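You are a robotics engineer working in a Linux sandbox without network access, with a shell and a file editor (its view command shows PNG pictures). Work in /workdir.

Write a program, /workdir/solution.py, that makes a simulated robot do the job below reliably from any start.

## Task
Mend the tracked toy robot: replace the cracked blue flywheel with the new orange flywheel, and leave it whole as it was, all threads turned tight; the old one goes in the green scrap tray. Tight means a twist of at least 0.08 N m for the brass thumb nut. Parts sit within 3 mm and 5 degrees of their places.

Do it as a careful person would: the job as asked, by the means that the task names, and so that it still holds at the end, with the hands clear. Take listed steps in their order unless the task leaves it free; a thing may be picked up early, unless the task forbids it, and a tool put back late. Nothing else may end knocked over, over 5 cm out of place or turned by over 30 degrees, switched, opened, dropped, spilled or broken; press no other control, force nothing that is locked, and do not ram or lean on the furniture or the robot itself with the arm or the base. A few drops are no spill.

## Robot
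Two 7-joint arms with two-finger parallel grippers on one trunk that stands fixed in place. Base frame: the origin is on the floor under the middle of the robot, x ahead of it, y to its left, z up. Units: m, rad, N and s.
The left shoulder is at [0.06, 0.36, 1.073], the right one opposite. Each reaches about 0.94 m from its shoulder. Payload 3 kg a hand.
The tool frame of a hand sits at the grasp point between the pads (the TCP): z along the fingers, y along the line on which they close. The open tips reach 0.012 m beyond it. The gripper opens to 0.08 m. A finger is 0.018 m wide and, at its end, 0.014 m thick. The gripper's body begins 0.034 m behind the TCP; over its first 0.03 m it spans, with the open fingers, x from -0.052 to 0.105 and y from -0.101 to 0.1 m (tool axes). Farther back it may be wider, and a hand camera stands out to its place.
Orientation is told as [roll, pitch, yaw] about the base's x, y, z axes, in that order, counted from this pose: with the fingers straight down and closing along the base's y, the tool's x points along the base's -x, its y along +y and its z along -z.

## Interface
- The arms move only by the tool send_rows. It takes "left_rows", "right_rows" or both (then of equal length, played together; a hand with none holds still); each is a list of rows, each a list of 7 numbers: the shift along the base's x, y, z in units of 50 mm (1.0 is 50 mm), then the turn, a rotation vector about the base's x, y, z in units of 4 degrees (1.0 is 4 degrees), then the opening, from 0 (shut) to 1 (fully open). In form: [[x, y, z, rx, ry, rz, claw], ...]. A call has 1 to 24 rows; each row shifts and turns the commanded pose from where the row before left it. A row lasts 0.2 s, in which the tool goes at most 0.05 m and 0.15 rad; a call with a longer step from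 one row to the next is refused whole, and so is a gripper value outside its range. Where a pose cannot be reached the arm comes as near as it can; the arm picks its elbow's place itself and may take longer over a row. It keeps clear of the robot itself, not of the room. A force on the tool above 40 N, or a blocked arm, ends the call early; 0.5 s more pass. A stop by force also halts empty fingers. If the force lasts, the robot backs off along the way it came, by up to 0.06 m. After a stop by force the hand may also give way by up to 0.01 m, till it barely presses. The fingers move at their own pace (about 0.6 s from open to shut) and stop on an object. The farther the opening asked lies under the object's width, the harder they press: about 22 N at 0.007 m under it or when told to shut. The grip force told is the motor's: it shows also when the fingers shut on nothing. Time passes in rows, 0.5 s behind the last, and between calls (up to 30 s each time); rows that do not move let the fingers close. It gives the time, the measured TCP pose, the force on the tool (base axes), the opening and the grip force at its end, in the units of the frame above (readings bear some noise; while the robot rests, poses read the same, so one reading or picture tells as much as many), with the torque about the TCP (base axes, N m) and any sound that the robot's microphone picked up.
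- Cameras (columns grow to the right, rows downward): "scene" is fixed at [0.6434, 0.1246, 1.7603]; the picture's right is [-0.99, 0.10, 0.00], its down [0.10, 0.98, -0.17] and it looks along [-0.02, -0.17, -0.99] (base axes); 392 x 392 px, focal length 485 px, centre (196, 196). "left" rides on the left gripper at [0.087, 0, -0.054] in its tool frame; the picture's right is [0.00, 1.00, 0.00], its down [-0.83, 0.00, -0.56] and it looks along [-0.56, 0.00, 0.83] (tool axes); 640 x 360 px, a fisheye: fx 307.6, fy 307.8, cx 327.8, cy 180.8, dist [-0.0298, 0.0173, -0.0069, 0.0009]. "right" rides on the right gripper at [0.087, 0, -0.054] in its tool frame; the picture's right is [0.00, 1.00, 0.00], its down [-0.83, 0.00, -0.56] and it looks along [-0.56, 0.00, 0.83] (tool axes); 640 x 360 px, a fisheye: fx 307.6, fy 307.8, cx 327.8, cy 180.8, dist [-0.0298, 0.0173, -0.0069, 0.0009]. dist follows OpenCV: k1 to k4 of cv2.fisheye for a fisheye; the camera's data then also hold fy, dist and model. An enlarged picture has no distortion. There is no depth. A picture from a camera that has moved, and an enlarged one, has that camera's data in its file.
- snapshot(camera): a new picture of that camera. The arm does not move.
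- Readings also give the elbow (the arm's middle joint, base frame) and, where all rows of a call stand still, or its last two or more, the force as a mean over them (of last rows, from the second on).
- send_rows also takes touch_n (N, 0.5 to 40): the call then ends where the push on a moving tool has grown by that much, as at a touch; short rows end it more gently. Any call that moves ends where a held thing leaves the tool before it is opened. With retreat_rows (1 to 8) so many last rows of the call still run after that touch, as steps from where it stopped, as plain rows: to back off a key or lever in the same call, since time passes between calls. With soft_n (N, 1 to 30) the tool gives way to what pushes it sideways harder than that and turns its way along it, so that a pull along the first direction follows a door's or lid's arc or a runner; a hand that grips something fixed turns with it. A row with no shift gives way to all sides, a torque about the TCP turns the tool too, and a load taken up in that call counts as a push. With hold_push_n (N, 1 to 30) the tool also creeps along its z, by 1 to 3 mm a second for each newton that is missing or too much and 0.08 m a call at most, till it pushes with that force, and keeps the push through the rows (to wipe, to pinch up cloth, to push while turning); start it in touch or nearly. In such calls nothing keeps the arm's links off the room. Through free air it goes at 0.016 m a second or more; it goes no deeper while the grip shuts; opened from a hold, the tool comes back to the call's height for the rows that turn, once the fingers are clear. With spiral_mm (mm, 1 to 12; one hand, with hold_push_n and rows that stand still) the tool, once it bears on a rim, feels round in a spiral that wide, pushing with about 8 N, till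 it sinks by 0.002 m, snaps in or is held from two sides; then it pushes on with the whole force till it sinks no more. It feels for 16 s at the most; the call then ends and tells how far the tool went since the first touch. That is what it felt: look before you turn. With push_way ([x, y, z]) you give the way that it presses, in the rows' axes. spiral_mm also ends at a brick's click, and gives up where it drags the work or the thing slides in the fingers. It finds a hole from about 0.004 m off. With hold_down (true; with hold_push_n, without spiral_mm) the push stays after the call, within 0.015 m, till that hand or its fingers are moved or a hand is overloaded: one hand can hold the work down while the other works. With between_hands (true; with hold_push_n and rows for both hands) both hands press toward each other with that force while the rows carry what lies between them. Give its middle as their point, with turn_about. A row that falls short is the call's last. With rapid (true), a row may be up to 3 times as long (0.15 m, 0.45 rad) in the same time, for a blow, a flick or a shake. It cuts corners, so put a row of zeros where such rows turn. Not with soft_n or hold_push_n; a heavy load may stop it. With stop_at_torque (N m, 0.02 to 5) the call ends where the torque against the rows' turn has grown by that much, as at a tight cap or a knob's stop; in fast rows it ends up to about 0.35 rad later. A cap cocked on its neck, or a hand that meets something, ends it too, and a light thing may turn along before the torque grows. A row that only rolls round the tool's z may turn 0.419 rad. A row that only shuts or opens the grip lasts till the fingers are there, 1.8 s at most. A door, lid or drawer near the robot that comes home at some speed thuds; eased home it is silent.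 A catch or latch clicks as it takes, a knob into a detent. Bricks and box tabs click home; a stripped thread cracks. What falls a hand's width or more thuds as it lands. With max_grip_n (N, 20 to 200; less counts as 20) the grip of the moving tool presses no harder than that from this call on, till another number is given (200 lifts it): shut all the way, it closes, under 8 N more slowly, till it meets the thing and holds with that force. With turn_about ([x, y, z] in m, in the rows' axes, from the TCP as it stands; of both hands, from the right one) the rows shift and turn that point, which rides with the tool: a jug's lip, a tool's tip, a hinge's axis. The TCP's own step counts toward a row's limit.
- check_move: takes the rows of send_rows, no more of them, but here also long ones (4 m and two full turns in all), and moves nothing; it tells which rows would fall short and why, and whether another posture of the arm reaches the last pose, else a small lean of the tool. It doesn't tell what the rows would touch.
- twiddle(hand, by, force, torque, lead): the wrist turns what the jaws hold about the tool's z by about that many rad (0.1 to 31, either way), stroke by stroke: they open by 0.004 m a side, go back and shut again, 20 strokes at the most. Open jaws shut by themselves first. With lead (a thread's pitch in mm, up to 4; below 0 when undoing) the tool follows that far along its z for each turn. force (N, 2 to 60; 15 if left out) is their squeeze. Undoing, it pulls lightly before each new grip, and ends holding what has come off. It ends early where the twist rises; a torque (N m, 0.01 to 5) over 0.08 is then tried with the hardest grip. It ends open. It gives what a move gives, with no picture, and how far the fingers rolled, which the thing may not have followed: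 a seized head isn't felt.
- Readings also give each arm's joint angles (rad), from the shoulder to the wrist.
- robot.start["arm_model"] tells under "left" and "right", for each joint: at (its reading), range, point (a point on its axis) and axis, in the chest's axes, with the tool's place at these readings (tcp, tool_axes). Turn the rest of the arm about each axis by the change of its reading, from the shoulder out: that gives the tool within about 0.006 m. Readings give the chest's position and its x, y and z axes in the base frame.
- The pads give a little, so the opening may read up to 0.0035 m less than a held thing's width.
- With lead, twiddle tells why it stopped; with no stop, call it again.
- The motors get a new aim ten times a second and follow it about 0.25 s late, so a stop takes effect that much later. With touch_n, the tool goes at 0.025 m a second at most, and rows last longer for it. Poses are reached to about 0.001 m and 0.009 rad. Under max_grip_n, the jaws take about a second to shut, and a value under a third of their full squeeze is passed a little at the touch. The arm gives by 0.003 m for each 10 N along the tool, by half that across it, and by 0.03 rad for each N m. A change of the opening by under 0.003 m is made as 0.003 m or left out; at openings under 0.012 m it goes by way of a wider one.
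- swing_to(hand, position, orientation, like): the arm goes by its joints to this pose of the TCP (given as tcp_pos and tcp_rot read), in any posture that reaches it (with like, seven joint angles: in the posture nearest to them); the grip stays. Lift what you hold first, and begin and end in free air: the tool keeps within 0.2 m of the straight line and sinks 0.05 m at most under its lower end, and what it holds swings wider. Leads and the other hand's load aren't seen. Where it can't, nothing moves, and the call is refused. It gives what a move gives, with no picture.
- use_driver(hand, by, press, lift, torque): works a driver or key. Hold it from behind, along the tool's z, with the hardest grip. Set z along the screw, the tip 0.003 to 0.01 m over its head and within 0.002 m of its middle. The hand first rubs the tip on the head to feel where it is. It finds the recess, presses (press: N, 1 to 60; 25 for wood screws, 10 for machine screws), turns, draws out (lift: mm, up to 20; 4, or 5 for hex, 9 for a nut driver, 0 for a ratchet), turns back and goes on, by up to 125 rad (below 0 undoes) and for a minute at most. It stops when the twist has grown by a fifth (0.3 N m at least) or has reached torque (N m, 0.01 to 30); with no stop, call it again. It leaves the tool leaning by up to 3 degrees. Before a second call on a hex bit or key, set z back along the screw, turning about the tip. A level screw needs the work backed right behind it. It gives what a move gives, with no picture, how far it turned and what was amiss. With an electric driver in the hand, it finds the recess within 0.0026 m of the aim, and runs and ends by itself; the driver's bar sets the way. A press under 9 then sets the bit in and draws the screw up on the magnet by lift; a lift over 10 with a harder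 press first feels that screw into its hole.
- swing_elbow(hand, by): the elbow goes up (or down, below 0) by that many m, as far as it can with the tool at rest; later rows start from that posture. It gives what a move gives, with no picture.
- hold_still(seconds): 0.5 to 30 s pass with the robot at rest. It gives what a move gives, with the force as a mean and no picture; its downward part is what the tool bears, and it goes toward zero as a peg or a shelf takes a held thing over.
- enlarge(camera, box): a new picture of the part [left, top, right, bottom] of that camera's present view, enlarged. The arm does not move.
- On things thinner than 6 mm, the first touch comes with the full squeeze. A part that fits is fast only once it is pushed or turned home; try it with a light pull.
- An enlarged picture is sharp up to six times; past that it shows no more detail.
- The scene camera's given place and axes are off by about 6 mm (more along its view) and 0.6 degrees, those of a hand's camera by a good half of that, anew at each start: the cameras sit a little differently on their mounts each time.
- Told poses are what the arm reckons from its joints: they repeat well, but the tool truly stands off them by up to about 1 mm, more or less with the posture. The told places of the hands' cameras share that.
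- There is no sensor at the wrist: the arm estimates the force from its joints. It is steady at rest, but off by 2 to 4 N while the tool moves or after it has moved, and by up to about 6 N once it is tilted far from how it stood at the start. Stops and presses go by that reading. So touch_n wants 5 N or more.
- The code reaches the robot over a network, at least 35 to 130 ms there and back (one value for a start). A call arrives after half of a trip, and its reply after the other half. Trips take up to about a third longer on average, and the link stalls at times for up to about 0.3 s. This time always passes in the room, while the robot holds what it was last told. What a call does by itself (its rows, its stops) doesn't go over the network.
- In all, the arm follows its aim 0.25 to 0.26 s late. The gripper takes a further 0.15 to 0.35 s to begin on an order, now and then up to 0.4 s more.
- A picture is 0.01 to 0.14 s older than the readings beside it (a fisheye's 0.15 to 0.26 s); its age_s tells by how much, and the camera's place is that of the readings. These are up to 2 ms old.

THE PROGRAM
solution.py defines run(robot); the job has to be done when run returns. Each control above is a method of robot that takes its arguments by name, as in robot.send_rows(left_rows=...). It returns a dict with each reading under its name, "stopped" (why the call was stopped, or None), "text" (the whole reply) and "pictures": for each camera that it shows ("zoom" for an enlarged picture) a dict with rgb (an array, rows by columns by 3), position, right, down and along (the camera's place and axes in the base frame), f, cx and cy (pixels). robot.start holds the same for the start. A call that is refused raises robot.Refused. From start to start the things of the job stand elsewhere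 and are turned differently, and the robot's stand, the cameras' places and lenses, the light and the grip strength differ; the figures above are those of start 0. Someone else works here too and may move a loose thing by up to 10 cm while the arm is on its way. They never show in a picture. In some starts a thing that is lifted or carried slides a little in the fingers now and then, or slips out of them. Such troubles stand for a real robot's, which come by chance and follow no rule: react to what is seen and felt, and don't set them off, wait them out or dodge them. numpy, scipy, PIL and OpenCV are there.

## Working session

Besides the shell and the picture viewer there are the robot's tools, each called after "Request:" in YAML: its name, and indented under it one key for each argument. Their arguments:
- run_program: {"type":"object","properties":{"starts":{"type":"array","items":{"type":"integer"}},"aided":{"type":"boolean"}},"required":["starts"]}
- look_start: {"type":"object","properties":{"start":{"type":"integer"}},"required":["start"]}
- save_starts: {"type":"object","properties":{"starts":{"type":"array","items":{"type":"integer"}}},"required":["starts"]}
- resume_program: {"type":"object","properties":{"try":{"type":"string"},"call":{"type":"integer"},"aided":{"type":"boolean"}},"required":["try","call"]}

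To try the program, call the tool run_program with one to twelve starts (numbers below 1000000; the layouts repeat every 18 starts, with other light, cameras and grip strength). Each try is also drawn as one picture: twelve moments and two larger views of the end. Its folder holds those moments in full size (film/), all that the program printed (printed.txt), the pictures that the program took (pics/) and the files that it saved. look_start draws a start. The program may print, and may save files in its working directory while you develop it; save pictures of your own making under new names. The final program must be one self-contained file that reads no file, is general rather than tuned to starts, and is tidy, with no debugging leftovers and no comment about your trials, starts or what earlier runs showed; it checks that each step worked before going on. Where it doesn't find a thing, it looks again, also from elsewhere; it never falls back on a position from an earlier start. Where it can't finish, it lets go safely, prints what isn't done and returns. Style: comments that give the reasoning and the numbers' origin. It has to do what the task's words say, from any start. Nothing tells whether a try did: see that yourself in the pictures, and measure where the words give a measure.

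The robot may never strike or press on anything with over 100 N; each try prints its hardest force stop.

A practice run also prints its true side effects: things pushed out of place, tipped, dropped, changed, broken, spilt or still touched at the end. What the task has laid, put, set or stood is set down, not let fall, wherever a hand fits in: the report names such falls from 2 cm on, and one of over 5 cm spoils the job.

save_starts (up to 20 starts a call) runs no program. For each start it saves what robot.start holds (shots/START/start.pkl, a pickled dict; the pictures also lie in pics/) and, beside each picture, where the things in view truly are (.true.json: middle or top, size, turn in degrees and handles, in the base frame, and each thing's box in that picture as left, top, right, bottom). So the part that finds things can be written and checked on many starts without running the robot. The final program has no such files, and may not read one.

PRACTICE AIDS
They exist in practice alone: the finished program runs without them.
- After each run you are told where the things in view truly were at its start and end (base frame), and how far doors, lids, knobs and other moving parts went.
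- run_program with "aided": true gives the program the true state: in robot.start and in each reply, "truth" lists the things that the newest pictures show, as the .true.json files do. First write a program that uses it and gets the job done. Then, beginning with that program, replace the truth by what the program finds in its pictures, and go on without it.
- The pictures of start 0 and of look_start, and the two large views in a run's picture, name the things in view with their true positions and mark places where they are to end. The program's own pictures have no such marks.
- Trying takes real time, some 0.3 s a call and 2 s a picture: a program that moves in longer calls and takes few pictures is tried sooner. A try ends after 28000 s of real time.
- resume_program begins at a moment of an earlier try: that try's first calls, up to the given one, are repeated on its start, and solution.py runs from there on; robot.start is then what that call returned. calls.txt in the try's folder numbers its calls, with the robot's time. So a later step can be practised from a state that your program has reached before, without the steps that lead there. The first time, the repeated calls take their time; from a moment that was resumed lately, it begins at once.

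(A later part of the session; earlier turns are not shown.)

```bash
cd /workdir; mkdir -p dev; cat > dev/mont.py <<'E'
import pickle, numpy as np, cv2, json
ims=[]
for s in range(18):
    d=pickle.load(open(f'shots/{s}/start.pkl','rb'))
    im=d['pictures']['scene']['rgb'].copy()
    cv2.putText(im,str(s),(5,20),0,0.7,(255,255,0),2)
    ims.append(im)
    print(s, im.shape, d['pictures']['scene']['position'], d['pictures']['scene']['f'], d['left_tcp_pos'], d['right_tcp_pos'], d['chest position'] if 'chest position' in d else '')
    seen={}
    for c in ['scene','left','right']:
        t=json.load(open(f'shots/{s}/pics/000_{c}.true.json'))
        L=t if isinstance(t,list) else t.get('things',t)
        for o in L:
            seen.setdefault(o['name'],(o,[]))[1].append(c)
    for n,(o,cs) in seen.items(): print('    ',{k:v for k,v in o.items() if k!='box'},cs)
for k in range(2):
    g=np.vstack([np.hstack(ims[k*9+r*3:k*9+r*3+3]) for r in range(3)])
    cv2.imwrite(f'dev/scenes{k}.png',g[...,::-1])
E
python3 dev/mont.py
```

```text
0 (392, 392, 3) [0.6434 0.1246 1.7603] 485.0 [0.5758, 0.19, 1.0803] [0.486, -0.2865, 1.1281] [-0.0, 0.0001, 1.0728]
     {'name': 'tracked toy robot', 'centre': [0.819, -0.135, 0.833], 'size': [0.115, 0.069, 0.067], 'yaw': -117.0, 'tilt': 0, 'foot_top_z': [0.8, 0.867]} ['scene', 'left', 'right']
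     {'name': 'orange flywheel', 'centre': [0.726, 0.2, 0.805], 'size': [0.058, 0.048, 0.01], 'yaw': 54.0, 'tilt': 0, 'foot_top_z': [0.8, 0.81]} ['scene', 'left', 'right']
     {'name': 'brass thumb nut', 'centre': [0.821, -0.131, 0.863], 'size': [0.024, 0.024, 0.014], 'yaw': -117.0, 'tilt': 0, 'foot_top_z': [0.856, 0.87]} ['scene', 'left', 'right']
     {'name': 'cracked blue flywheel', 'centre': [0.821, -0.131, 0.851], 'size': [0.058, 0.048, 0.01], 'yaw': -117.0, 'tilt': 0, 'foot_top_z': [0.846, 0.856]} ['scene', 'left', 'right']
     {'name': 'green scrap tray', 'top': [0.693, -0.004, 0.804], 'size': [0.094, 0.094], 'yaw': 94.0} ['scene', 'scene', 'left', 'left', 'right', 'right']
1 (392, 392, 3) [ 0.5887 -0.1686  1.7387] 538.5 [0.5728, 0.2382, 1.1554] [0.512, -0.2424, 1.1284] [0.0001, -0.0001, 1.0728]
     {'name': 'tracked toy robot', 'centre': [0.612, 0.015, 0.833], 'size': [0.115, 0.069, 0.067], 'yaw': -93.0, 'tilt': 0, 'foot_top_z': [0.8, 0.867]} ['scene', 'left', 'right']
     {'name': 'orange flywheel', 'centre': [0.708, 0.218, 0.805], 'size': [0.058, 0.048, 0.01], 'yaw': -86.0, 'tilt': 0, 'foot_top_z': [0.8, 0.81]} ['scene', 'left', 'right']
     {'name': 'brass thumb nut', 'centre': [0.612, 0.019, 0.863], 'size': [0.024, 0.024, 0.014], 'yaw': -93.0, 'tilt': 0, 'foot_top_z': [0.856, 0.87]} ['scene', 'left', 'right']
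     {'name': 'cracked blue flywheel', 'centre': [0.612, 0.019, 0.851], 'size': [0.058, 0.048, 0.01], 'yaw': -93.0, 'tilt': 0, 'foot_top_z': [0.846, 0.856]} ['scene', 'left', 'right']
     {'name': 'green scrap tray', 'top': [0.69, -0.13, 0.804], 'size': [0.094, 0.094], 'yaw': -87.0} ['scene', 'scene', 'left', 'left', 'right', 'right']
2 (392, 392, 3) [0.5873 0.0559 1.7331] 538.5 [0.4547, 0.2391, 1.1552] [0.5871, -0.1494, 1.0611] [0.0, -0.0001, 1.0729]
     {'name': 'tracked toy robot', 'centre': [0.537, 0.091, 0.833], 'size': [0.115, 0.069, 0.067], 'yaw': -145.0, 'tilt': 0, 'foot_top_z': [0.8, 0.867]} ['scene', 'left', 'right']
     {'name': 'orange flywheel', 'centre': [0.513, 0.21, 0.805], 'size': [0.058, 0.048, 0.01], 'yaw': 144.0, 'tilt': 0, 'foot_top_z': [0.8, 0.81]} ['scene', 'left', 'right']
     {'name': 'brass thumb nut', 'centre': [0.54, 0.093, 0.863], 'size': [0.024, 0.024, 0.014], 'yaw': -145.0, 'tilt': 0, 'foot_top_z': [0.856, 0.87]} ['scene', 'left', 'right']
     {'name': 'cracked blue flywheel', 'centre': [0.54, 0.093, 0.851], 'size': [0.058, 0.048, 0.01], 'yaw': -145.0, 'tilt': 0, 'foot_top_z': [0.846, 0.856]} ['scene', 'left', 'right']
     {'name': 'green scrap tray', 'top': [0.59, -0.08, 0.804], 'size': [0.094, 0.094], 'yaw': -87.0} ['scene', 'scene', 'left', 'left', 'right', 'right']
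     {'name': 'blue score dial', 'centre': [0.803, -0.119, 0.817], 'handles': [[0.803, -0.121, 0.818]], 'moves': 'turns', 'axis': [0.0, 0.0, -1.0], 'pivot': [0.803, -0.121, 0.812], 'now': 0.0, 'shut_open': [0.0, 200.0]} ['scene', 'left', 'right']
     {'name': 'red score dial', 'centre': [0.803, -0.027, 0.817], 'handles': [[0.803, -0.03, 0.818]], 'moves': 'turns', 'axis': [0.0, 0.0, -1.0], 'pivot': [0.803, -0.03, 0.812], 'now': 0.0, 'shut_open': [0.0, 200.0]} ['scene', 'left', 'right']
     {'name': 'trophy cup', 'centre': [0.785, 0.1, 0.853], 'size': [0.103, 0.062, 0.105], 'yaw': -100.0, 'tilt': 0, 'foot_top_z': [0.8, 0.905]} ['scene', 'left', 'right']
3 (392, 392, 3) [ 0.7735 -0.0793  1.6996] 512.9 [0.5585, 0.2078, 1.0549] [0.5282, -0.2412, 1.104] [0.0, -0.0, 1.0731]
     {'name': 'tracked toy robot', 'centre': [0.718, -0.019, 0.833], 'size': [0.115, 0.069, 0.067], 'yaw': -178.0, 'tilt': 0, 'foot_top_z': [0.8, 0.867]} ['scene', 'left', 'right']
     {'name': 'orange flywheel', 'centre': [0.62, 0.113, 0.805], 'size': [0.058, 0.048, 0.01], 'yaw': 143.0, 'tilt': 0, 'foot_top_z': [0.8, 0.81]} ['scene', 'left', 'right']
     {'name': 'brass thumb nut', 'centre': [0.722, -0.018, 0.863], 'size': [0.024, 0.024, 0.014], 'yaw': -178.0, 'tilt': 0, 'foot_top_z': [0.856, 0.87]} ['scene', 'left', 'right']
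     {'name': 'cracked blue flywheel', 'centre': [0.722, -0.019, 0.851], 'size': [0.058, 0.048, 0.01], 'yaw': -178.0, 'tilt': 0, 'foot_top_z': [0.846, 0.856]} ['scene', 'left', 'right']
     {'name': 'green scrap tray', 'top': [0.639, -0.153, 0.804], 'size': [0.094, 0.094], 'yaw': 60.0} ['scene', 'scene', 'left', 'left', 'right', 'right']
     {'name': 'blue armour brick', 'centre': [0.841, 0.275, 0.842], 'size': [0.016, 0.024, 0.011], 'yaw': 10.0, 'tilt': 0, 'foot_top_z': [0.836, 0.847]} ['scene', 'left', 'right']
     {'name': 'white flipper toy robot rear wheels', 'centre': [0.844, 0.275, 0.811], 'moves': 'turns', 'axis': [-0.17, 0.98, 0.0], 'pivot': [0.844, 0.275, 0.811], 'now': -0.0, 'shut_open': [0.0, 360.0]} ['scene', 'left', 'right']
     {'name': 'white flipper toy robot', 'centre': [0.881, 0.282, 0.819], 'size': [0.102, 0.072, 0.034], 'yaw': 10.0, 'tilt': 0, 'foot_top_z': [0.802, 0.836]} ['scene', 'left', 'right']
     {'name': 'white flipper toy robot front wheels', 'centre': [0.888, 0.283, 0.811], 'moves': 'turns', 'axis': [-0.17, 0.98, 0.0], 'pivot': [0.888, 0.283, 0.811], 'now': -0.0, 'shut_open': [0.0, 360.0]} ['scene', 'left', 'right']
     {'name': 'grey scoop of the white robot', 'centre': [0.898, 0.285, 0.824], 'handles': [[0.914, 0.288, 0.824]], 'moves': 'turns', 'axis': [0.17, -0.98, 0.0], 'pivot': [0.862, 0.278, 0.831], 'now': -0.0, 'shut_open': [0.0, 70.0]} ['scene', 'left', 'right']
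     {'name': 'blue score dial', 'centre': [0.853, -0.269, 0.817], 'handles': [[0.853, -0.271, 0.818]], 'moves': 'turns', 'axis': [0.0, 0.0, -1.0], 'pivot': [0.853, -0.271, 0.812], 'now': 0.0, 'shut_open': [0.0, 200.0]} ['scene', 'left', 'right']
     {'name': 'red score dial', 'centre': [0.853, -0.177, 0.817], 'handles': [[0.853, -0.18, 0.818]], 'moves': 'turns', 'axis': [0.0, 0.0, -1.0], 'pivot': [0.853, -0.18, 0.812], 'now': 0.0, 'shut_open': [0.0, 200.0]} ['scene', 'left', 'right']
     {'name': 'trophy cup', 'centre': [0.835, -0.05, 0.853], 'size': [0.103, 0.062, 0.105], 'yaw': -100.0, 'tilt': 0, 'foot_top_z': [0.8, 0.905]} ['scene', 'left', 'right']
4 (392, 392, 3) [0.9356 0.1252 1.6871] 514.4 [0.4859, 0.2625, 1.0706] [0.53, -0.1571, 1.0648] [-0.0, -0.0, 1.073]
     {'name': 'tracked toy robot', 'centre': [0.717, 0.019, 0.833], 'size': [0.115, 0.069, 0.067], 'yaw': -132.0, 'tilt': 0, 'foot_top_z': [0.8, 0.867]} ['scene', 'left', 'right']
     {'name': 'orange flywheel', 'centre': [0.799, 0.185, 0.805], 'size': [0.058, 0.048, 0.01], 'yaw': -160.0, 'tilt': 0, 'foot_top_z': [0.8, 0.81]} ['scene', 'left', 'right']
     {'name': 'brass thumb nut', 'centre': [0.72, 0.022, 0.863], 'size': [0.024, 0.024, 0.014], 'yaw': -132.0, 'tilt': 0, 'foot_top_z': [0.856, 0.87]} ['scene', 'left', 'right']
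     {'name': 'cracked blue flywheel', 'centre': [0.72, 0.022, 0.851], 'size': [0.058, 0.048, 0.01], 'yaw': -132.0, 'tilt': 0, 'foot_top_z': [0.846, 0.856]} ['scene', 'left', 'right']
     {'name': 'green scrap tray', 'top': [0.74, -0.13, 0.804], 'size': [0.094, 0.094], 'yaw': -87.0} ['scene', 'scene', 'left', 'left', 'right', 'right']
5 (392, 392, 3) [ 0.7635 -0.0329  1.722 ] 515.3 [0.5742, 0.2138, 1.0938] [0.464, -0.2424, 1.1454] [-0.0001, -0.0001, 1.0729]
     {'name': 'tracked toy robot', 'centre': [0.646, 0.035, 0.833], 'size': [0.115, 0.069, 0.067], 'yaw': -145.0, 'tilt': 0, 'foot_top_z': [0.8, 0.867]} ['scene', 'left', 'right']
     {'name': 'orange flywheel', 'centre': [0.766, 0.016, 0.805], 'size': [0.058, 0.048, 0.01], 'yaw': -61.0, 'tilt': 0, 'foot_top_z': [0.8, 0.81]} ['scene', 'left', 'right']
     {'name': 'brass thumb nut', 'centre': [0.65, 0.038, 0.863], 'size': [0.024, 0.024, 0.014], 'yaw': -145.0, 'tilt': 0, 'foot_top_z': [0.856, 0.87]} ['scene', 'left', 'right']
     {'name': 'cracked blue flywheel', 'centre': [0.65, 0.038, 0.851], 'size': [0.058, 0.048, 0.01], 'yaw': -145.0, 'tilt': 0, 'foot_top_z': [0.846, 0.856]} ['scene', 'left', 'right']
     {'name': 'green scrap tray', 'top': [0.69, -0.13, 0.804], 'size': [0.094, 0.094], 'yaw': -87.0} ['scene', 'scene', 'left', 'left', 'right', 'right']
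     {'name': 'blue armour brick', 'centre': [0.89, 0.375, 0.842], 'size': [0.016, 0.024, 0.011], 'yaw': 10.0, 'tilt': 0, 'foot_top_z': [0.836, 0.847]} ['scene', 'left', 'right']
     {'name': 'trophy cup', 'centre': [0.885, 0.05, 0.853], 'size': [0.103, 0.062, 0.105], 'yaw': -100.0, 'tilt': 0, 'foot_top_z': [0.8, 0.905]} ['scene', 'left', 'right']
6 (392, 392, 3) [0.4582 0.2557 1.7413] 538.5 [0.4339, 0.3449, 1.0848] [0.5192, -0.0659, 1.1532] [0.0, -0.0001, 1.0729]
     {'name': 'tracked toy robot', 'centre': [0.595, 0.141, 0.833], 'size': [0.115, 0.069, 0.067], 'yaw': -159.0, 'tilt': 0, 'foot_top_z': [0.8, 0.867]} ['scene', 'left', 'right']
     {'name': 'orange flywheel', 'centre': [0.599, 0.27, 0.805], 'size': [0.058, 0.048, 0.01], 'yaw': -131.0, 'tilt': 0, 'foot_top_z': [0.8, 0.81]} ['scene', 'left', 'right']
     {'name': 'brass thumb nut', 'centre': [0.6, 0.143, 0.863], 'size': [0.024, 0.024, 0.014], 'yaw': -159.0, 'tilt': 0, 'foot_top_z': [0.856, 0.87]} ['scene', 'left', 'right']
     {'name': 'cracked blue flywheel', 'centre': [0.6, 0.143, 0.851], 'size': [0.058, 0.048, 0.01], 'yaw': -159.0, 'tilt': 0, 'foot_top_z': [0.846, 0.856]} ['scene', 'left', 'right']
     {'name': 'green scrap tray', 'top': [0.59, -0.08, 0.804], 'size': [0.094, 0.094], 'yaw': -87.0} ['scene', 'scene', 'left', 'left', 'right', 'right']
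     {'name': 'blue armour brick', 'centre': [0.79, 0.425, 0.842], 'size': [0.016, 0.024, 0.011], 'yaw': 10.0, 'tilt': 0, 'foot_top_z': [0.836, 0.847]} ['scene', 'left', 'right']
     {'name': 'red score dial', 'centre': [0.803, -0.027, 0.817], 'handles': [[0.803, -0.029, 0.818]], 'moves': 'turns', 'axis': [0.0, 0.0, -1.0], 'pivot': [0.803, -0.029, 0.812], 'now': 0.0, 'shut_open': [0.0, 200.0]} ['scene', 'left', 'right']
     {'name': 'blue score dial', 'centre': [0.803, -0.118, 0.817], 'handles': [[0.803, -0.121, 0.818]], 'moves': 'turns', 'axis': [0.0, 0.0, -1.0], 'pivot': [0.803, -0.121, 0.812], 'now': 0.0, 'shut_open': [0.0, 200.0]} ['scene', 'left', 'right']
     {'name': 'trophy cup', 'centre': [0.785, 0.1, 0.853], 'size': [0.103, 0.062, 0.105], 'yaw': -100.0, 'tilt': 0, 'foot_top_z': [0.8, 0.905]} ['scene', 'left', 'right']
7 (392, 392, 3) [ 0.4977 -0.1289  1.7166] 538.5 [0.5271, 0.2295, 1.1222] [0.4929, -0.1697, 1.0499] [-0.0001, 0.0001, 1.0732]
     {'name': 'tracked toy robot', 'centre': [0.755, 0.016, 0.833], 'size': [0.115, 0.069, 0.067], 'yaw': -126.0, 'tilt': 0, 'foot_top_z': [0.8, 0.867]} ['scene', 'left', 'right']
     {'name': 'orange flywheel', 'centre': [0.624, 0.008, 0.805], 'size': [0.058, 0.048, 0.01], 'yaw': -139.0, 'tilt': 0, 'foot_top_z': [0.8, 0.81]} ['scene', 'left', 'right']
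     {'name': 'brass thumb nut', 'centre': [0.757, 0.02, 0.863], 'size': [0.024, 0.024, 0.014], 'yaw': -126.0, 'tilt': 0, 'foot_top_z': [0.856, 0.87]} ['scene', 'left', 'right']
     {'name': 'cracked blue flywheel', 'centre': [0.757, 0.02, 0.851], 'size': [0.058, 0.048, 0.01], 'yaw': -126.0, 'tilt': 0, 'foot_top_z': [0.846, 0.856]} ['scene', 'left', 'right']
     {'name': 'green scrap tray', 'top': [0.69, -0.13, 0.804], 'size': [0.094, 0.094], 'yaw': -87.0} ['scene', 'scene', 'left', 'left', 'right', 'right']
8 (392, 392, 3) [ 0.9177 -0.0925  1.6716] 490.9 [0.4614, 0.2269, 1.0517] [0.6083, -0.2564, 1.1449] [0.0002, -0.0002, 1.073]
     {'name': 'tracked toy robot', 'centre': [0.707, 0.046, 0.833], 'size': [0.115, 0.069, 0.067], 'yaw': -132.0, 'tilt': 0, 'foot_top_z': [0.8, 0.867]} ['scene', 'left', 'right']
     {'name': 'orange flywheel', 'centre': [0.769, 0.168, 0.805], 'size': [0.058, 0.048, 0.01], 'yaw': 160.0, 'tilt': 0, 'foot_top_z': [0.8, 0.81]} ['scene', 'left', 'right']
     {'name': 'brass thumb nut', 'centre': [0.71, 0.049, 0.863], 'size': [0.024, 0.024, 0.014], 'yaw': -132.0, 'tilt': 0, 'foot_top_z': [0.856, 0.87]} ['scene', 'left', 'right']
     {'name': 'cracked blue flywheel', 'centre': [0.71, 0.049, 0.851], 'size': [0.058, 0.048, 0.01], 'yaw': -132.0, 'tilt': 0, 'foot_top_z': [0.846, 0.856]} ['scene', 'left', 'right']
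     {'name': 'green scrap tray', 'top': [0.74, -0.13, 0.804], 'size': [0.094, 0.094], 'yaw': -87.0} ['scene', 'scene', 'left', 'left', 'right', 'right']
9 (392, 392, 3) [0.6808 0.3258 1.6981] 473.5 [0.5551, 0.3387, 1.139] [0.4948, -0.1562, 1.0558] [-0.0001, 0.0002, 1.0729]
     {'name': 'tracked toy robot', 'centre': [0.743, 0.108, 0.833], 'size': [0.115, 0.069, 0.067], 'yaw': -125.0, 'tilt': 0, 'foot_top_z': [0.8, 0.867]} ['scene', 'left', 'right']
     {'name': 'orange flywheel', 'centre': [0.692, 0.271, 0.805], 'size': [0.058, 0.048, 0.01], 'yaw': -138.0, 'tilt': 0, 'foot_top_z': [0.8, 0.81]} ['scene', 'left', 'right']
     {'name': 'brass thumb nut', 'centre': [0.746, 0.112, 0.863], 'size': [0.024, 0.024, 0.014], 'yaw': -125.0, 'tilt': 0, 'foot_top_z': [0.856, 0.87]} ['scene', 'left', 'right']
     {'name': 'cracked blue flywheel', 'centre': [0.746, 0.112, 0.851], 'size': [0.058, 0.048, 0.01], 'yaw': -125.0, 'tilt': 0, 'foot_top_z': [0.846, 0.856]} ['scene', 'left', 'right']
     {'name': 'green scrap tray', 'top': [0.69, -0.08, 0.804], 'size': [0.094, 0.094], 'yaw': -87.0} ['scene', 'scene', 'left', 'left', 'right', 'right']
10 (392, 392, 3) [ 0.3505 -0.0358  1.7396] 527.1 [0.5202, 0.2364, 1.1061] [0.5887, -0.3443, 1.0998] [0.0, -0.0001, 1.0731]
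     {'name': 'tracked toy robot', 'centre': [0.704, -0.034, 0.833], 'size': [0.115, 0.069, 0.067], 'yaw': -147.0, 'tilt': 0, 'foot_top_z': [0.8, 0.867]} ['scene', 'left', 'right']
     {'name': 'orange flywheel', 'centre': [0.603, 0.091, 0.805], 'size': [0.058, 0.048, 0.01], 'yaw': -87.0, 'tilt': 0, 'foot_top_z': [0.8, 0.81]} ['scene', 'left', 'right']
     {'name': 'brass thumb nut', 'centre': [0.708, -0.031, 0.863], 'size': [0.024, 0.024, 0.014], 'yaw': -147.0, 'tilt': 0, 'foot_top_z': [0.856, 0.87]} ['scene', 'left', 'right']
     {'name': 'cracked blue flywheel', 'centre': [0.708, -0.031, 0.851], 'size': [0.058, 0.048, 0.01], 'yaw': -147.0, 'tilt': 0, 'foot_top_z': [0.846, 0.856]} ['scene', 'left', 'right']
     {'name': 'green scrap tray', 'top': [0.69, -0.23, 0.804], 'size': [0.094, 0.094], 'yaw': -87.0} ['scene', 'scene', 'left', 'left', 'right', 'right']
     {'name': 'blue score dial', 'centre': [0.903, -0.269, 0.817], 'handles': [[0.903, -0.271, 0.818]], 'moves': 'turns', 'axis': [0.0, 0.0, -1.0], 'pivot': [0.903, -0.271, 0.812], 'now': 0.0, 'shut_open': [0.0, 200.0]} ['scene', 'left', 'right']
11 (392, 392, 3) [0.7824 0.1616 1.7419] 538.5 [0.5591, 0.3522, 1.1282] [0.5421, -0.1297, 1.1196] [0.0001, -0.0001, 1.0729]
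     {'name': 'tracked toy robot', 'centre': [0.602, 0.088, 0.833], 'size': [0.115, 0.069, 0.067], 'yaw': -126.0, 'tilt': 0, 'foot_top_z': [0.8, 0.867]} ['scene', 'left', 'right']
     {'name': 'orange flywheel', 'centre': [0.719, 0.006, 0.805], 'size': [0.058, 0.048, 0.01], 'yaw': -176.0, 'tilt': 0, 'foot_top_z': [0.8, 0.81]} ['scene', 'left', 'right']
     {'name': 'brass thumb nut', 'centre': [0.605, 0.092, 0.863], 'size': [0.024, 0.024, 0.014], 'yaw': -126.0, 'tilt': 0, 'foot_top_z': [0.856, 0.87]} ['scene', 'left', 'right']
     {'name': 'cracked blue flywheel', 'centre': [0.605, 0.092, 0.851], 'size': [0.058, 0.048, 0.01], 'yaw': -126.0, 'tilt': 0, 'foot_top_z': [0.846, 0.856]} ['scene', 'left', 'right']
     {'name': 'green scrap tray', 'top': [0.64, -0.13, 0.804], 'size': [0.094, 0.094], 'yaw': -87.0} ['scene', 'scene', 'left', 'left', 'right', 'right']
     {'name': 'blue armour brick', 'centre': [0.841, 0.375, 0.842], 'size': [0.016, 0.024, 0.011], 'yaw': 10.0, 'tilt': 0, 'foot_top_z': [0.836, 0.847]} ['scene', 'left', 'right']
     {'name': 'white flipper toy robot rear wheels', 'centre': [0.844, 0.375, 0.811], 'moves': 'turns', 'axis': [-0.17, 0.98, 0.0], 'pivot': [0.844, 0.375, 0.811], 'now': -0.0, 'shut_open': [0.0, 360.0]} ['scene', 'left', 'right']
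     {'name': 'blue score dial', 'centre': [0.853, -0.169, 0.817], 'handles': [[0.853, -0.171, 0.818]], 'moves': 'turns', 'axis': [0.0, 0.0, -1.0], 'pivot': [0.853, -0.171, 0.812], 'now': 0.0, 'shut_open': [0.0, 200.0]} ['scene', 'left', 'right']
     {'name': 'red score dial', 'centre': [0.853, -0.077, 0.817], 'handles': [[0.853, -0.08, 0.818]], 'moves': 'turns', 'axis': [0.0, 0.0, -1.0], 'pivot': [0.853, -0.08, 0.812], 'now': 0.0, 'shut_open': [0.0, 200.0]} ['scene', 'left', 'right']
     {'name': 'white flipper toy robot', 'centre': [0.881, 0.382, 0.819], 'size': [0.102, 0.072, 0.034], 'yaw': 10.0, 'tilt': 0, 'foot_top_z': [0.802, 0.836]} ['scene', 'left', 'right']
     {'name': 'trophy cup', 'centre': [0.835, 0.05, 0.853], 'size': [0.103, 0.062, 0.105], 'yaw': -100.0, 'tilt': 0, 'foot_top_z': [0.8, 0.905]} ['scene', 'left', 'right']
12 (392, 392, 3) [ 0.6226 -0.2036  1.7028] 469.3 [0.5115, 0.2067, 1.0583] [0.4872, -0.2741, 1.0909] [-0.0001, 0.0001, 1.0729]
     {'name': 'tracked toy robot', 'centre': [0.68, -0.011, 0.833], 'size': [0.115, 0.069, 0.067], 'yaw': -155.0, 'tilt': 0, 'foot_top_z': [0.8, 0.867]} ['scene', 'left', 'right']
     {'name': 'orange flywheel', 'centre': [0.732, 0.138, 0.805], 'size': [0.058, 0.048, 0.01], 'yaw': -6.0, 'tilt': 0, 'foot_top_z': [0.8, 0.81]} ['scene', 'left', 'right']
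     {'name': 'brass thumb nut', 'centre': [0.685, -0.009, 0.863], 'size': [0.024, 0.024, 0.014], 'yaw': -155.0, 'tilt': 0, 'foot_top_z': [0.856, 0.87]} ['scene', 'left', 'right']
     {'name': 'cracked blue flywheel', 'centre': [0.685, -0.009, 0.851], 'size': [0.058, 0.048, 0.01], 'yaw': -155.0, 'tilt': 0, 'foot_top_z': [0.846, 0.856]} ['scene', 'left', 'right']
     {'name': 'green scrap tray', 'top': [0.64, -0.18, 0.804], 'size': [0.094, 0.094], 'yaw': -87.0} ['scene', 'scene', 'left', 'left', 'right', 'right']
     {'name': 'blue armour brick', 'centre': [0.84, 0.325, 0.842], 'size': [0.016, 0.024, 0.011], 'yaw': 10.0, 'tilt': 0, 'foot_top_z': [0.836, 0.847]} ['scene', 'left', 'right']
     {'name': 'white flipper toy robot rear wheels', 'centre': [0.844, 0.325, 0.811], 'moves': 'turns', 'axis': [-0.17, 0.98, 0.0], 'pivot': [0.844, 0.325, 0.811], 'now': -0.0, 'shut_open': [0.0, 360.0]} ['scene', 'left', 'right']
     {'name': 'trophy cup', 'centre': [0.835, 0.0, 0.853], 'size': [0.103, 0.062, 0.105], 'yaw': -100.0, 'tilt': 0, 'foot_top_z': [0.8, 0.905]} ['scene', 'left', 'right']
     {'name': 'white flipper toy robot', 'centre': [0.881, 0.332, 0.819], 'size': [0.102, 0.072, 0.034], 'yaw': 10.0, 'tilt': 0, 'foot_top_z': [0.802, 0.836]} ['scene', 'left', 'right']
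13 (392, 392, 3) [0.7056 0.0575 1.7525] 425.9 [0.6185, 0.1781, 1.0885] [0.5149, -0.2252, 1.0578] [-0.0, 0.0, 1.073]
     {'name': 'tracked toy robot', 'centre': [0.653, -0.03, 0.833], 'size': [0.115, 0.069, 0.067], 'yaw': -180.0, 'tilt': 0, 'foot_top_z': [0.8, 0.867]} ['scene', 'left', 'right']
     {'name': 'orange flywheel', 'centre': [0.772, 0.182, 0.805], 'size': [0.058, 0.048, 0.01], 'yaw': -95.0, 'tilt': 0, 'foot_top_z': [0.8, 0.81]} ['scene', 'left', 'right']
     {'name': 'brass thumb nut', 'centre': [0.658, -0.03, 0.863], 'size': [0.024, 0.024, 0.014], 'yaw': -180.0, 'tilt': 0, 'foot_top_z': [0.856, 0.87]} ['scene', 'left', 'right']
     {'name': 'cracked blue flywheel', 'centre': [0.657, -0.03, 0.851], 'size': [0.058, 0.048, 0.01], 'yaw': -180.0, 'tilt': 0, 'foot_top_z': [0.846, 0.856]} ['scene', 'left', 'right']
     {'name': 'green scrap tray', 'top': [0.69, -0.23, 0.804], 'size': [0.094, 0.094], 'yaw': -87.0} ['scene', 'scene', 'left', 'left', 'right', 'right']
     {'name': 'blue armour brick', 'centre': [0.891, 0.275, 0.842], 'size': [0.016, 0.024, 0.011], 'yaw': 10.0, 'tilt': 0, 'foot_top_z': [0.836, 0.847]} ['scene', 'left', 'right']
     {'name': 'white flipper toy robot rear wheels', 'centre': [0.894, 0.275, 0.811], 'moves': 'turns', 'axis': [-0.17, 0.98, 0.0], 'pivot': [0.894, 0.275, 0.811], 'now': -0.0, 'shut_open': [0.0, 360.0]} ['scene', 'left', 'right']
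     {'name': 'white flipper toy robot', 'centre': [0.931, 0.282, 0.819], 'size': [0.102, 0.072, 0.034], 'yaw': 10.0, 'tilt': 0, 'foot_top_z': [0.802, 0.836]} ['scene', 'left', 'right']
     {'name': 'trophy cup', 'centre': [0.885, -0.05, 0.853], 'size': [0.103, 0.062, 0.105], 'yaw': -100.0, 'tilt': 0, 'foot_top_z': [0.8, 0.905]} ['scene', 'left', 'right']
     {'name': 'grey scoop of the white robot', 'centre': [0.948, 0.285, 0.824], 'handles': [[0.964, 0.288, 0.824]], 'moves': 'turns', 'axis': [0.17, -0.98, 0.0], 'pivot': [0.912, 0.278, 0.831], 'now': -0.0, 'shut_open': [0.0, 70.0]} ['scene', 'left', 'right']
     {'name': 'white flipper toy robot front wheels', 'centre': [0.938, 0.283, 0.811], 'moves': 'turns', 'axis': [-0.17, 0.98, 0.0], 'pivot': [0.938, 0.283, 0.811], 'now': -0.0, 'shut_open': [0.0, 360.0]} ['scene', 'left', 'right']
14 (392, 392, 3) [0.7488 0.1467 1.6992] 508.7 [0.5108, 0.2509, 1.0767] [0.5598, -0.1709, 1.1335] [-0.0002, -0.0001, 1.0731]
     {'name': 'tracked toy robot', 'centre': [0.751, 0.059, 0.833], 'size': [0.115, 0.069, 0.067], 'yaw': -173.0, 'tilt': 0, 'foot_top_z': [0.8, 0.867]} ['scene', 'left', 'right']
     {'name': 'orange flywheel', 'centre': [0.771, 0.199, 0.805], 'size': [0.058, 0.048, 0.01], 'yaw': 112.0, 'tilt': 0, 'foot_top_z': [0.8, 0.81]} ['scene', 'left', 'right']
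     {'name': 'brass thumb nut', 'centre': [0.756, 0.059, 0.863], 'size': [0.024, 0.024, 0.014], 'yaw': -173.0, 'tilt': 0, 'foot_top_z': [0.856, 0.87]} ['scene', 'left', 'right']
     {'name': 'cracked blue flywheel', 'centre': [0.756, 0.059, 0.851], 'size': [0.058, 0.048, 0.01], 'yaw': -173.0, 'tilt': 0, 'foot_top_z': [0.846, 0.856]} ['scene', 'left', 'right']
     {'name': 'green scrap tray', 'top': [0.74, -0.08, 0.804], 'size': [0.094, 0.094], 'yaw': -87.0} ['scene', 'scene', 'left', 'left', 'right', 'right']
15 (392, 392, 3) [ 0.9083 -0.0554  1.6965] 492.8 [0.6116, 0.2243, 1.1153] [0.6497, -0.2324, 1.084] [0.0002, -0.0, 1.0729]
     {'name': 'tracked toy robot', 'centre': [0.745, 0.02, 0.833], 'size': [0.115, 0.069, 0.067], 'yaw': -80.0, 'tilt': 0, 'foot_top_z': [0.8, 0.867]} ['scene', 'left', 'right']
     {'name': 'orange flywheel', 'centre': [0.722, 0.163, 0.805], 'size': [0.058, 0.048, 0.01], 'yaw': 115.0, 'tilt': 0, 'foot_top_z': [0.8, 0.81]} ['scene', 'left', 'right']
     {'name': 'brass thumb nut', 'centre': [0.744, 0.024, 0.863], 'size': [0.024, 0.024, 0.014], 'yaw': -80.0, 'tilt': 0, 'foot_top_z': [0.856, 0.87]} ['scene', 'left', 'right']
     {'name': 'cracked blue flywheel', 'centre': [0.744, 0.024, 0.851], 'size': [0.058, 0.048, 0.01], 'yaw': -80.0, 'tilt': 0, 'foot_top_z': [0.846, 0.856]} ['scene', 'left', 'right']
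     {'name': 'green scrap tray', 'top': [0.79, -0.13, 0.804], 'size': [0.094, 0.094], 'yaw': -87.0} ['scene', 'scene', 'left', 'left', 'right', 'right']
     {'name': 'blue score dial', 'centre': [1.003, -0.169, 0.817], 'handles': [[1.003, -0.171, 0.818]], 'moves': 'turns', 'axis': [0.0, 0.0, -1.0], 'pivot': [1.003, -0.171, 0.812], 'now': 0.0, 'shut_open': [0.0, 200.0]} ['scene', 'left', 'right']
16 (392, 392, 3) [0.4441 0.1256 1.7042] 469.8 [0.5204, 0.2643, 1.0855] [0.5712, -0.1766, 1.0573] [-0.0, -0.0002, 1.0729]
     {'name': 'tracked toy robot', 'centre': [0.554, 0.069, 0.833], 'size': [0.115, 0.069, 0.067], 'yaw': -120.0, 'tilt': 0, 'foot_top_z': [0.8, 0.867]} ['scene', 'left', 'right']
     {'name': 'orange flywheel', 'centre': [0.687, 0.139, 0.805], 'size': [0.058, 0.048, 0.01], 'yaw': -83.0, 'tilt': 0, 'foot_top_z': [0.8, 0.81]} ['scene', 'left', 'right']
     {'name': 'brass thumb nut', 'centre': [0.557, 0.073, 0.863], 'size': [0.024, 0.024, 0.014], 'yaw': -120.0, 'tilt': 0, 'foot_top_z': [0.856, 0.87]} ['scene', 'left', 'right']
     {'name': 'cracked blue flywheel', 'centre': [0.557, 0.073, 0.851], 'size': [0.058, 0.048, 0.01], 'yaw': -120.0, 'tilt': 0, 'foot_top_z': [0.846, 0.856]} ['scene', 'left', 'right']
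     {'name': 'green scrap tray', 'top': [0.59, -0.08, 0.804], 'size': [0.094, 0.094], 'yaw': -87.0} ['scene', 'scene', 'left', 'left', 'right', 'right']
     {'name': 'blue score dial', 'centre': [0.803, -0.119, 0.817], 'handles': [[0.803, -0.121, 0.818]], 'moves': 'turns', 'axis': [0.0, 0.0, -1.0], 'pivot': [0.803, -0.121, 0.812], 'now': 0.0, 'shut_open': [0.0, 200.0]} ['scene', 'left', 'right']
     {'name': 'red score dial', 'centre': [0.803, -0.027, 0.817], 'handles': [[0.803, -0.03, 0.818]], 'moves': 'turns', 'axis': [0.0, 0.0, -1.0], 'pivot': [0.803, -0.03, 0.812], 'now': 0.0, 'shut_open': [0.0, 200.0]} ['scene', 'left', 'right']
     {'name': 'blue armour brick', 'centre': [0.791, 0.425, 0.842], 'size': [0.016, 0.024, 0.011], 'yaw': 10.0, 'tilt': 0, 'foot_top_z': [0.836, 0.847]} ['scene', 'left', 'right']
     {'name': 'trophy cup', 'centre': [0.785, 0.1, 0.853], 'size': [0.103, 0.062, 0.105], 'yaw': -100.0, 'tilt': 0, 'foot_top_z': [0.8, 0.905]} ['scene', 'left', 'right']
     {'name': 'white flipper toy robot rear wheels', 'centre': [0.794, 0.425, 0.811], 'moves': 'turns', 'axis': [-0.17, 0.98, 0.0], 'pivot': [0.794, 0.425, 0.811], 'now': -0.0, 'shut_open': [0.0, 360.0]} ['scene', 'left', 'right']
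     {'name': 'white flipper toy robot', 'centre': [0.831, 0.432, 0.819], 'size': [0.102, 0.072, 0.034], 'yaw': 10.0, 'tilt': 0, 'foot_top_z': [0.802, 0.836]} ['scene', 'left', 'right']
17 (392, 392, 3) [ 0.8681 -0.0974  1.7289] 424.6 [0.4767, 0.2141, 1.1119] [0.6338, -0.2132, 1.1372] [0.0, -0.0, 1.0731]
     {'name': 'tracked toy robot', 'centre': [0.724, 0.013, 0.833], 'size': [0.115, 0.069, 0.067], 'yaw': -88.0, 'tilt': 0, 'foot_top_z': [0.8, 0.867]} ['scene', 'left', 'right']
     {'name': 'orange flywheel', 'centre': [0.873, 0.07, 0.805], 'size': [0.058, 0.048, 0.01], 'yaw': -4.0, 'tilt': 0, 'foot_top_z': [0.8, 0.81]} ['scene', 'left', 'right']
     {'name': 'brass thumb nut', 'centre': [0.724, 0.017, 0.863], 'size': [0.024, 0.024, 0.014], 'yaw': -88.0, 'tilt': 0, 'foot_top_z': [0.856, 0.87]} ['scene', 'left', 'right']
     {'name': 'cracked blue flywheel', 'centre': [0.724, 0.017, 0.851], 'size': [0.058, 0.048, 0.01], 'yaw': -88.0, 'tilt': 0, 'foot_top_z': [0.846, 0.856]} ['scene', 'left', 'right']
     {'name': 'green scrap tray', 'top': [0.79, -0.13, 0.804], 'size': [0.094, 0.094], 'yaw': -87.0} ['scene', 'scene', 'left', 'left', 'right', 'right']
```

View /workdir/dev/scenes0.png

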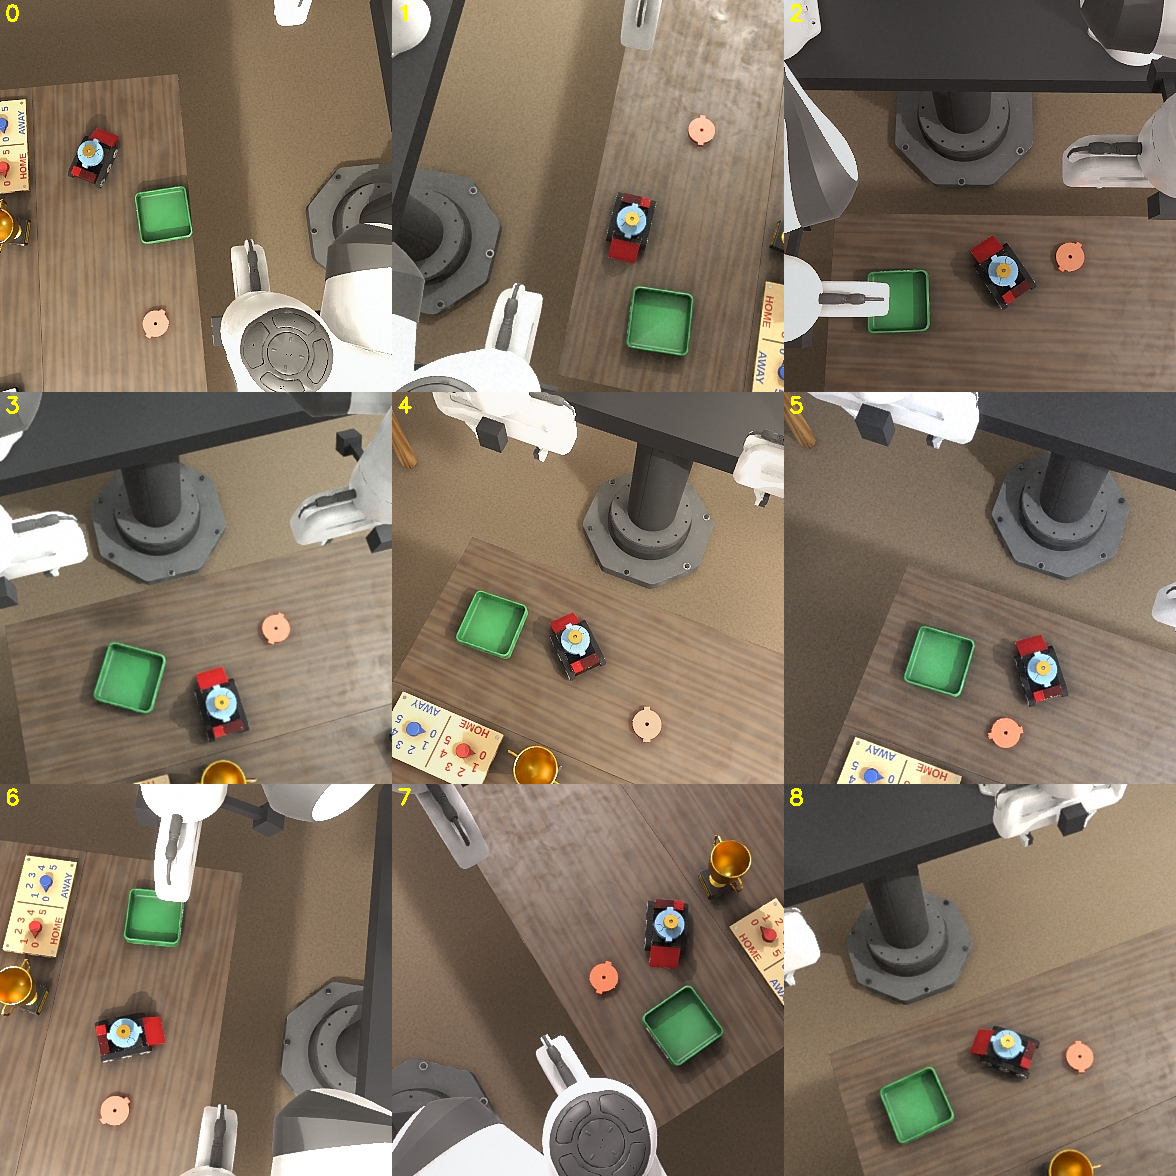

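View /workdir/dev/scenes1.png

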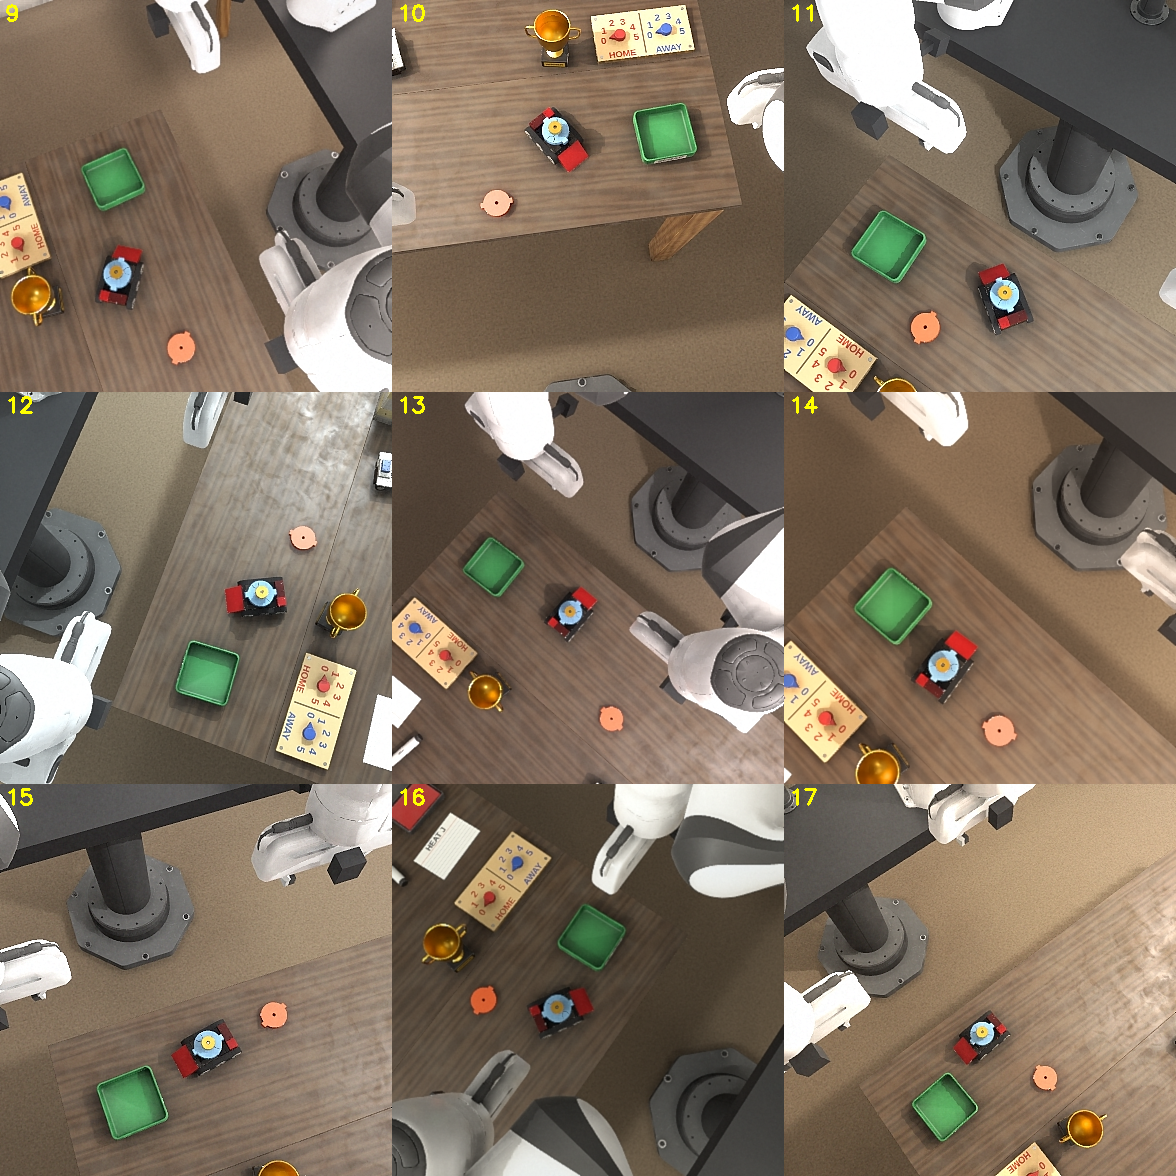

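```bash
cd /workdir; cat > dev/lib0.py <<'E'
import numpy as np, cv2, json, pickle
from scipy.spatial.transform import Rotation as Rot
R0=np.diag([-1.,1.,-1.])
def rmat(rpy): return Rot.from_euler('xyz',rpy).as_matrix()@R0
class Arm:
    def __init__(s,robot,name,st):
        s.r=robot;s.n=name;s.st=st
        s.p=np.array(st['last'][name+'_tcp_pos'],float); s.R=rmat(st['last'][name+'_tcp_rot']); s.g=min(1,st['last'][name+'_finger_gap']/0.08)
    def sync(s):
        s.p=np.array(s.st['last'][s.n+'_tcp_pos'],float); s.R=rmat(s.st['last'][s.n+'_tcp_rot'])
    def rows(s,p,R,step=0.04,astep=0.14):
        d=np.array(p)-s.p; rv=Rot.from_matrix(R@s.R.T).as_rotvec()
        n=int(max(1,np.ceil(np.linalg.norm(d)/step),np.ceil(np.linalg.norm(rv)/astep)))
        return [list(d/n/0.05)+list(np.degrees(rv)/n/4)+[s.g]]*n
    def send(s,rows,**k):
        for i in range(0,len(rows),24):
            o=s.r.send_rows(**{s.n+'_rows':[[float(x) for x in r] for r in rows[i:i+24]]},**k); s.st['last']=o
            if o['stopped']: print('STOP',o['stopped']); break
        return o
    def go(s,p,R=None,step=0.04,**k):
        R=s.R if R is None else R
        o=s.send(s.rows(p,R,step),**k); s.p=np.array(p,float); s.R=R
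        if o['stopped']: s.sync()
        return o
    def grip(s,gap,**k):
        s.g=gap/0.08
        return s.send([[0]*6+[s.g]],**k)
def thing(o,name):
    for t in o['truth']:
        if t['name']==name and 'centre' in t: return t
E
cat dev/lib0.py > solution.py; cat >> solution.py <<'E'
def run(robot):
    st={'last':robot.start}
    print(robot.start['truth'])
    L=Arm(robot,'left',st); Rr=Arm(robot,'right',st)
    nut=np.array(thing(robot.start,'brass thumb nut')['centre'])
    og=np.array(thing(robot.start,'orange flywheel')['centre'])
    o=L.go(nut+[0,0,0.08],rmat([0,0,0]))
    print(o['text']); print(o.keys(), o['pictures'].keys())
    o=robot.snapshot(camera='left'); print(o['text'])
    o=robot.enlarge(camera='left',box=[228,90,428,270]); print(o['text']); print({k:(v if k!='rgb' else v.shape) for k,v in o['pictures']['zoom'].items()})
    for yaw in (-0.8,0.8):
        o=L.go(nut+[0,0,0.06],rmat([0,0,yaw]))
        o=robot.enlarge(camera='left',box=[208,80,448,320])
    o=L.go(og+[0,0,0.1],rmat([0,0,0]))
    o=L.go(og+[0,0,0.06],rmat([0,0,0]))
    o=robot.enlarge(camera='left',box=[228,90,428,270])
    o=robot.enlarge(camera='scene',box=[100,150,400,392]);print({k:(v if k!='rgb' else v.shape) for k,v in o['pictures']['zoom'].items()})
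E
```

```text
(no output)
```

Request:
run_program:
  starts: [1]
  aided: true

```text
start 1: the program crashed; ended at 10 s after 11 calls; force stops 0; side effects: none; picture: runs/002_start1/film.png
truly, at the start (base frame, m): tracked toy robot middle [0.612, 0.015, 0.833], turned -93.0 degrees; orange flywheel middle [0.708, 0.218, 0.805], turned -86.0 degrees; brass thumb nut middle [0.612, 0.019, 0.863], turned -93.0 degrees; cracked blue flywheel middle [0.612, 0.019, 0.851], turned -93.0 degrees; green scrap tray top [0.69, -0.13, 0.804], turned -87.0 degrees; green scrap tray middle [0.69, -0.13, 0.813], turned -87.0 degrees
truly, at the end (base frame, m): tracked toy robot middle [0.612, 0.015, 0.833], turned -93.0 degrees; orange flywheel middle [0.708, 0.218, 0.805], turned -86.0 degrees; brass thumb nut middle [0.612, 0.019, 0.863], turned -93.0 degrees; cracked blue flywheel middle [0.612, 0.019, 0.851], turned -93.0 degrees; green scrap tray top [0.69, -0.13, 0.804], turned -87.0 degrees; blue armour brick middle [0.891, 0.375, 0.842], turned 10.0 degrees; trophy cup middle [0.885, 0.05, 0.853], turned -100.0 degrees; white flipper toy robot rear wheels middle [0.894, 0.375, 0.811], turned to -0.0 degrees (shut 0.0, open 360.0); white flipper toy robot middle [0.931, 0.382, 0.819], turned 10.0 degrees; white flipper toy robot front wheels middle [0.938, 0.383, 0.811], turned to -0.0 degrees (shut 0.0, open 360.0); grey scoop of the white robot middle [0.948, 0.385, 0.824], turned to -0.0 degrees (shut 0.0, open 70.0); green scrap tray middle [0.69, -0.13, 0.813], turned -87.0 degrees; red score dial middle [0.903, -0.077, 0.817], turned to 0.0 degrees (shut 0.0, open 200.0); sponge middle [1.07, 0.41, 0.816]; blue score dial middle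 [0.903, -0.169, 0.817], turned to 0.0 degrees (shut 0.0, open 200.0)
truly, parts that move: red score dial turns from 0 (shut) to 200 (open) degrees: 0 at the start, 0 to 0 on the way, 0 at the end; blue score dial turns from 0 (shut) to 200 (open) degrees: 0 at the start, 0 to 0 on the way, 0 at the end; white flipper toy robot rear wheels turns from 0 (shut) to 360 (open) degrees: -0 at the start, -0 to -0 on the way, -0 at the end; white flipper toy robot front wheels turns from 0 (shut) to 360 (open) degrees: -0 at the start, -0 to -0 on the way, -0 at the end; grey scoop of the white robot turns from 0 (shut) to 70 (open) degrees: -0 at the start, -0 to -0 on the way, -0 at the end
, 'size': [0.058, 0.048, 0.01], 'yaw': -93.0, 'tilt': 0, 'foot_top_z': [0.846, 0.856]}, {'name': 'green scrap tray', 'top': [0.69, -0.13, 0.804], 'size': [0.094, 0.094], 'yaw': -87.0}, {'name': 'green scrap tray', 'centre': [0.69, -0.13, 0.813], 'size': [0.1, 0.1, 0.026], 'yaw': -87.0, 'tilt': 0, 'foot_top_z': [0.8, 0.826]}]
time_s: 2.2
left_tcp_pos: [0.6122, 0.018, 0.9426]
left_tcp_rot: [0.002, 0.0, 0.0]
left_force: [0.6, -1.9, 0.3]
left_moment: [0.13, 0.2, -0.08]
left_finger_gap: 0.0799
left_grasp_force: 0.0
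left_joint angles: [0.347, 0.452, 0.23, 1.798, -0.129, 0.908, 0.635]
left_elbow: [0.251, 0.271, 1.3219]
right_tcp_pos: [0.5117, -0.2423, 1.1286]
right_tcp_rot: [0.0, 0.0, 0.0]
right_force: [-0.6, -0.9, 0.8]
right_moment: [0.22, 0.02, -0.06]
right_finger_gap: 0.0799
right_grasp_force: 0.0
right_joint angles: [0.101, -0.284, 0.14, 2.227, 0.042, 1.197, 0.22]
right_elbow: [0.0491, -0.3499, 1.399]
left joints allow a turn about the tool's z of: [4.712, -1.571]
chest position: [-0.0002, -0.0, 1.0728]
chest axes: [[1.0, 0.0, 0.0002], [0.0, 1.0, -0.0001], [-0.0002, 0.0001, 1.0]]
dict_keys(['stopped', 'text', 'time_s', 'left_tcp_pos', 'left_tcp_rot', 'left_force', 'left_moment', 'left_finger_gap', 'left_grasp_force', 'left_joint angles', 'left_elbow', 'right_tcp_pos', 'right_tcp_rot', 'right_force', 'right_moment', 'right_finger_gap', 'right_grasp_force', 'right_joint angles', 'right_elbow', "left joints allow a turn about the tool's z of", 'chest position', 'chest axes', 'truth', 'pictures']) dict_keys([])
taken
2.97 times; it has an f, cx and cy of its own
{'position': array([0.5254, 0.0175, 0.9965]), 'right': array([0.0016, 1.    , 0.0011]), 'down': array([ 0.8272, -0.0019,  0.562 ]), 'along': array([ 0.562 ,  0.    , -0.8272]), 'f': 914.7, 'cx': 319.0, 'cy': 322.5, 'age_s': 0.241, 'rgb': (640, 640, 3)}
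Traceback (most recent call last):
  File "solution.py", line 47, in run
    o=robot.enlarge(camera='scene',box=[100,150,400,392]);print({k:(v if k!='rgb' else v.shape) for k,v in o['pictures']['zoom'].items()})
Refused: 400 is not a number from 0 to 392
```

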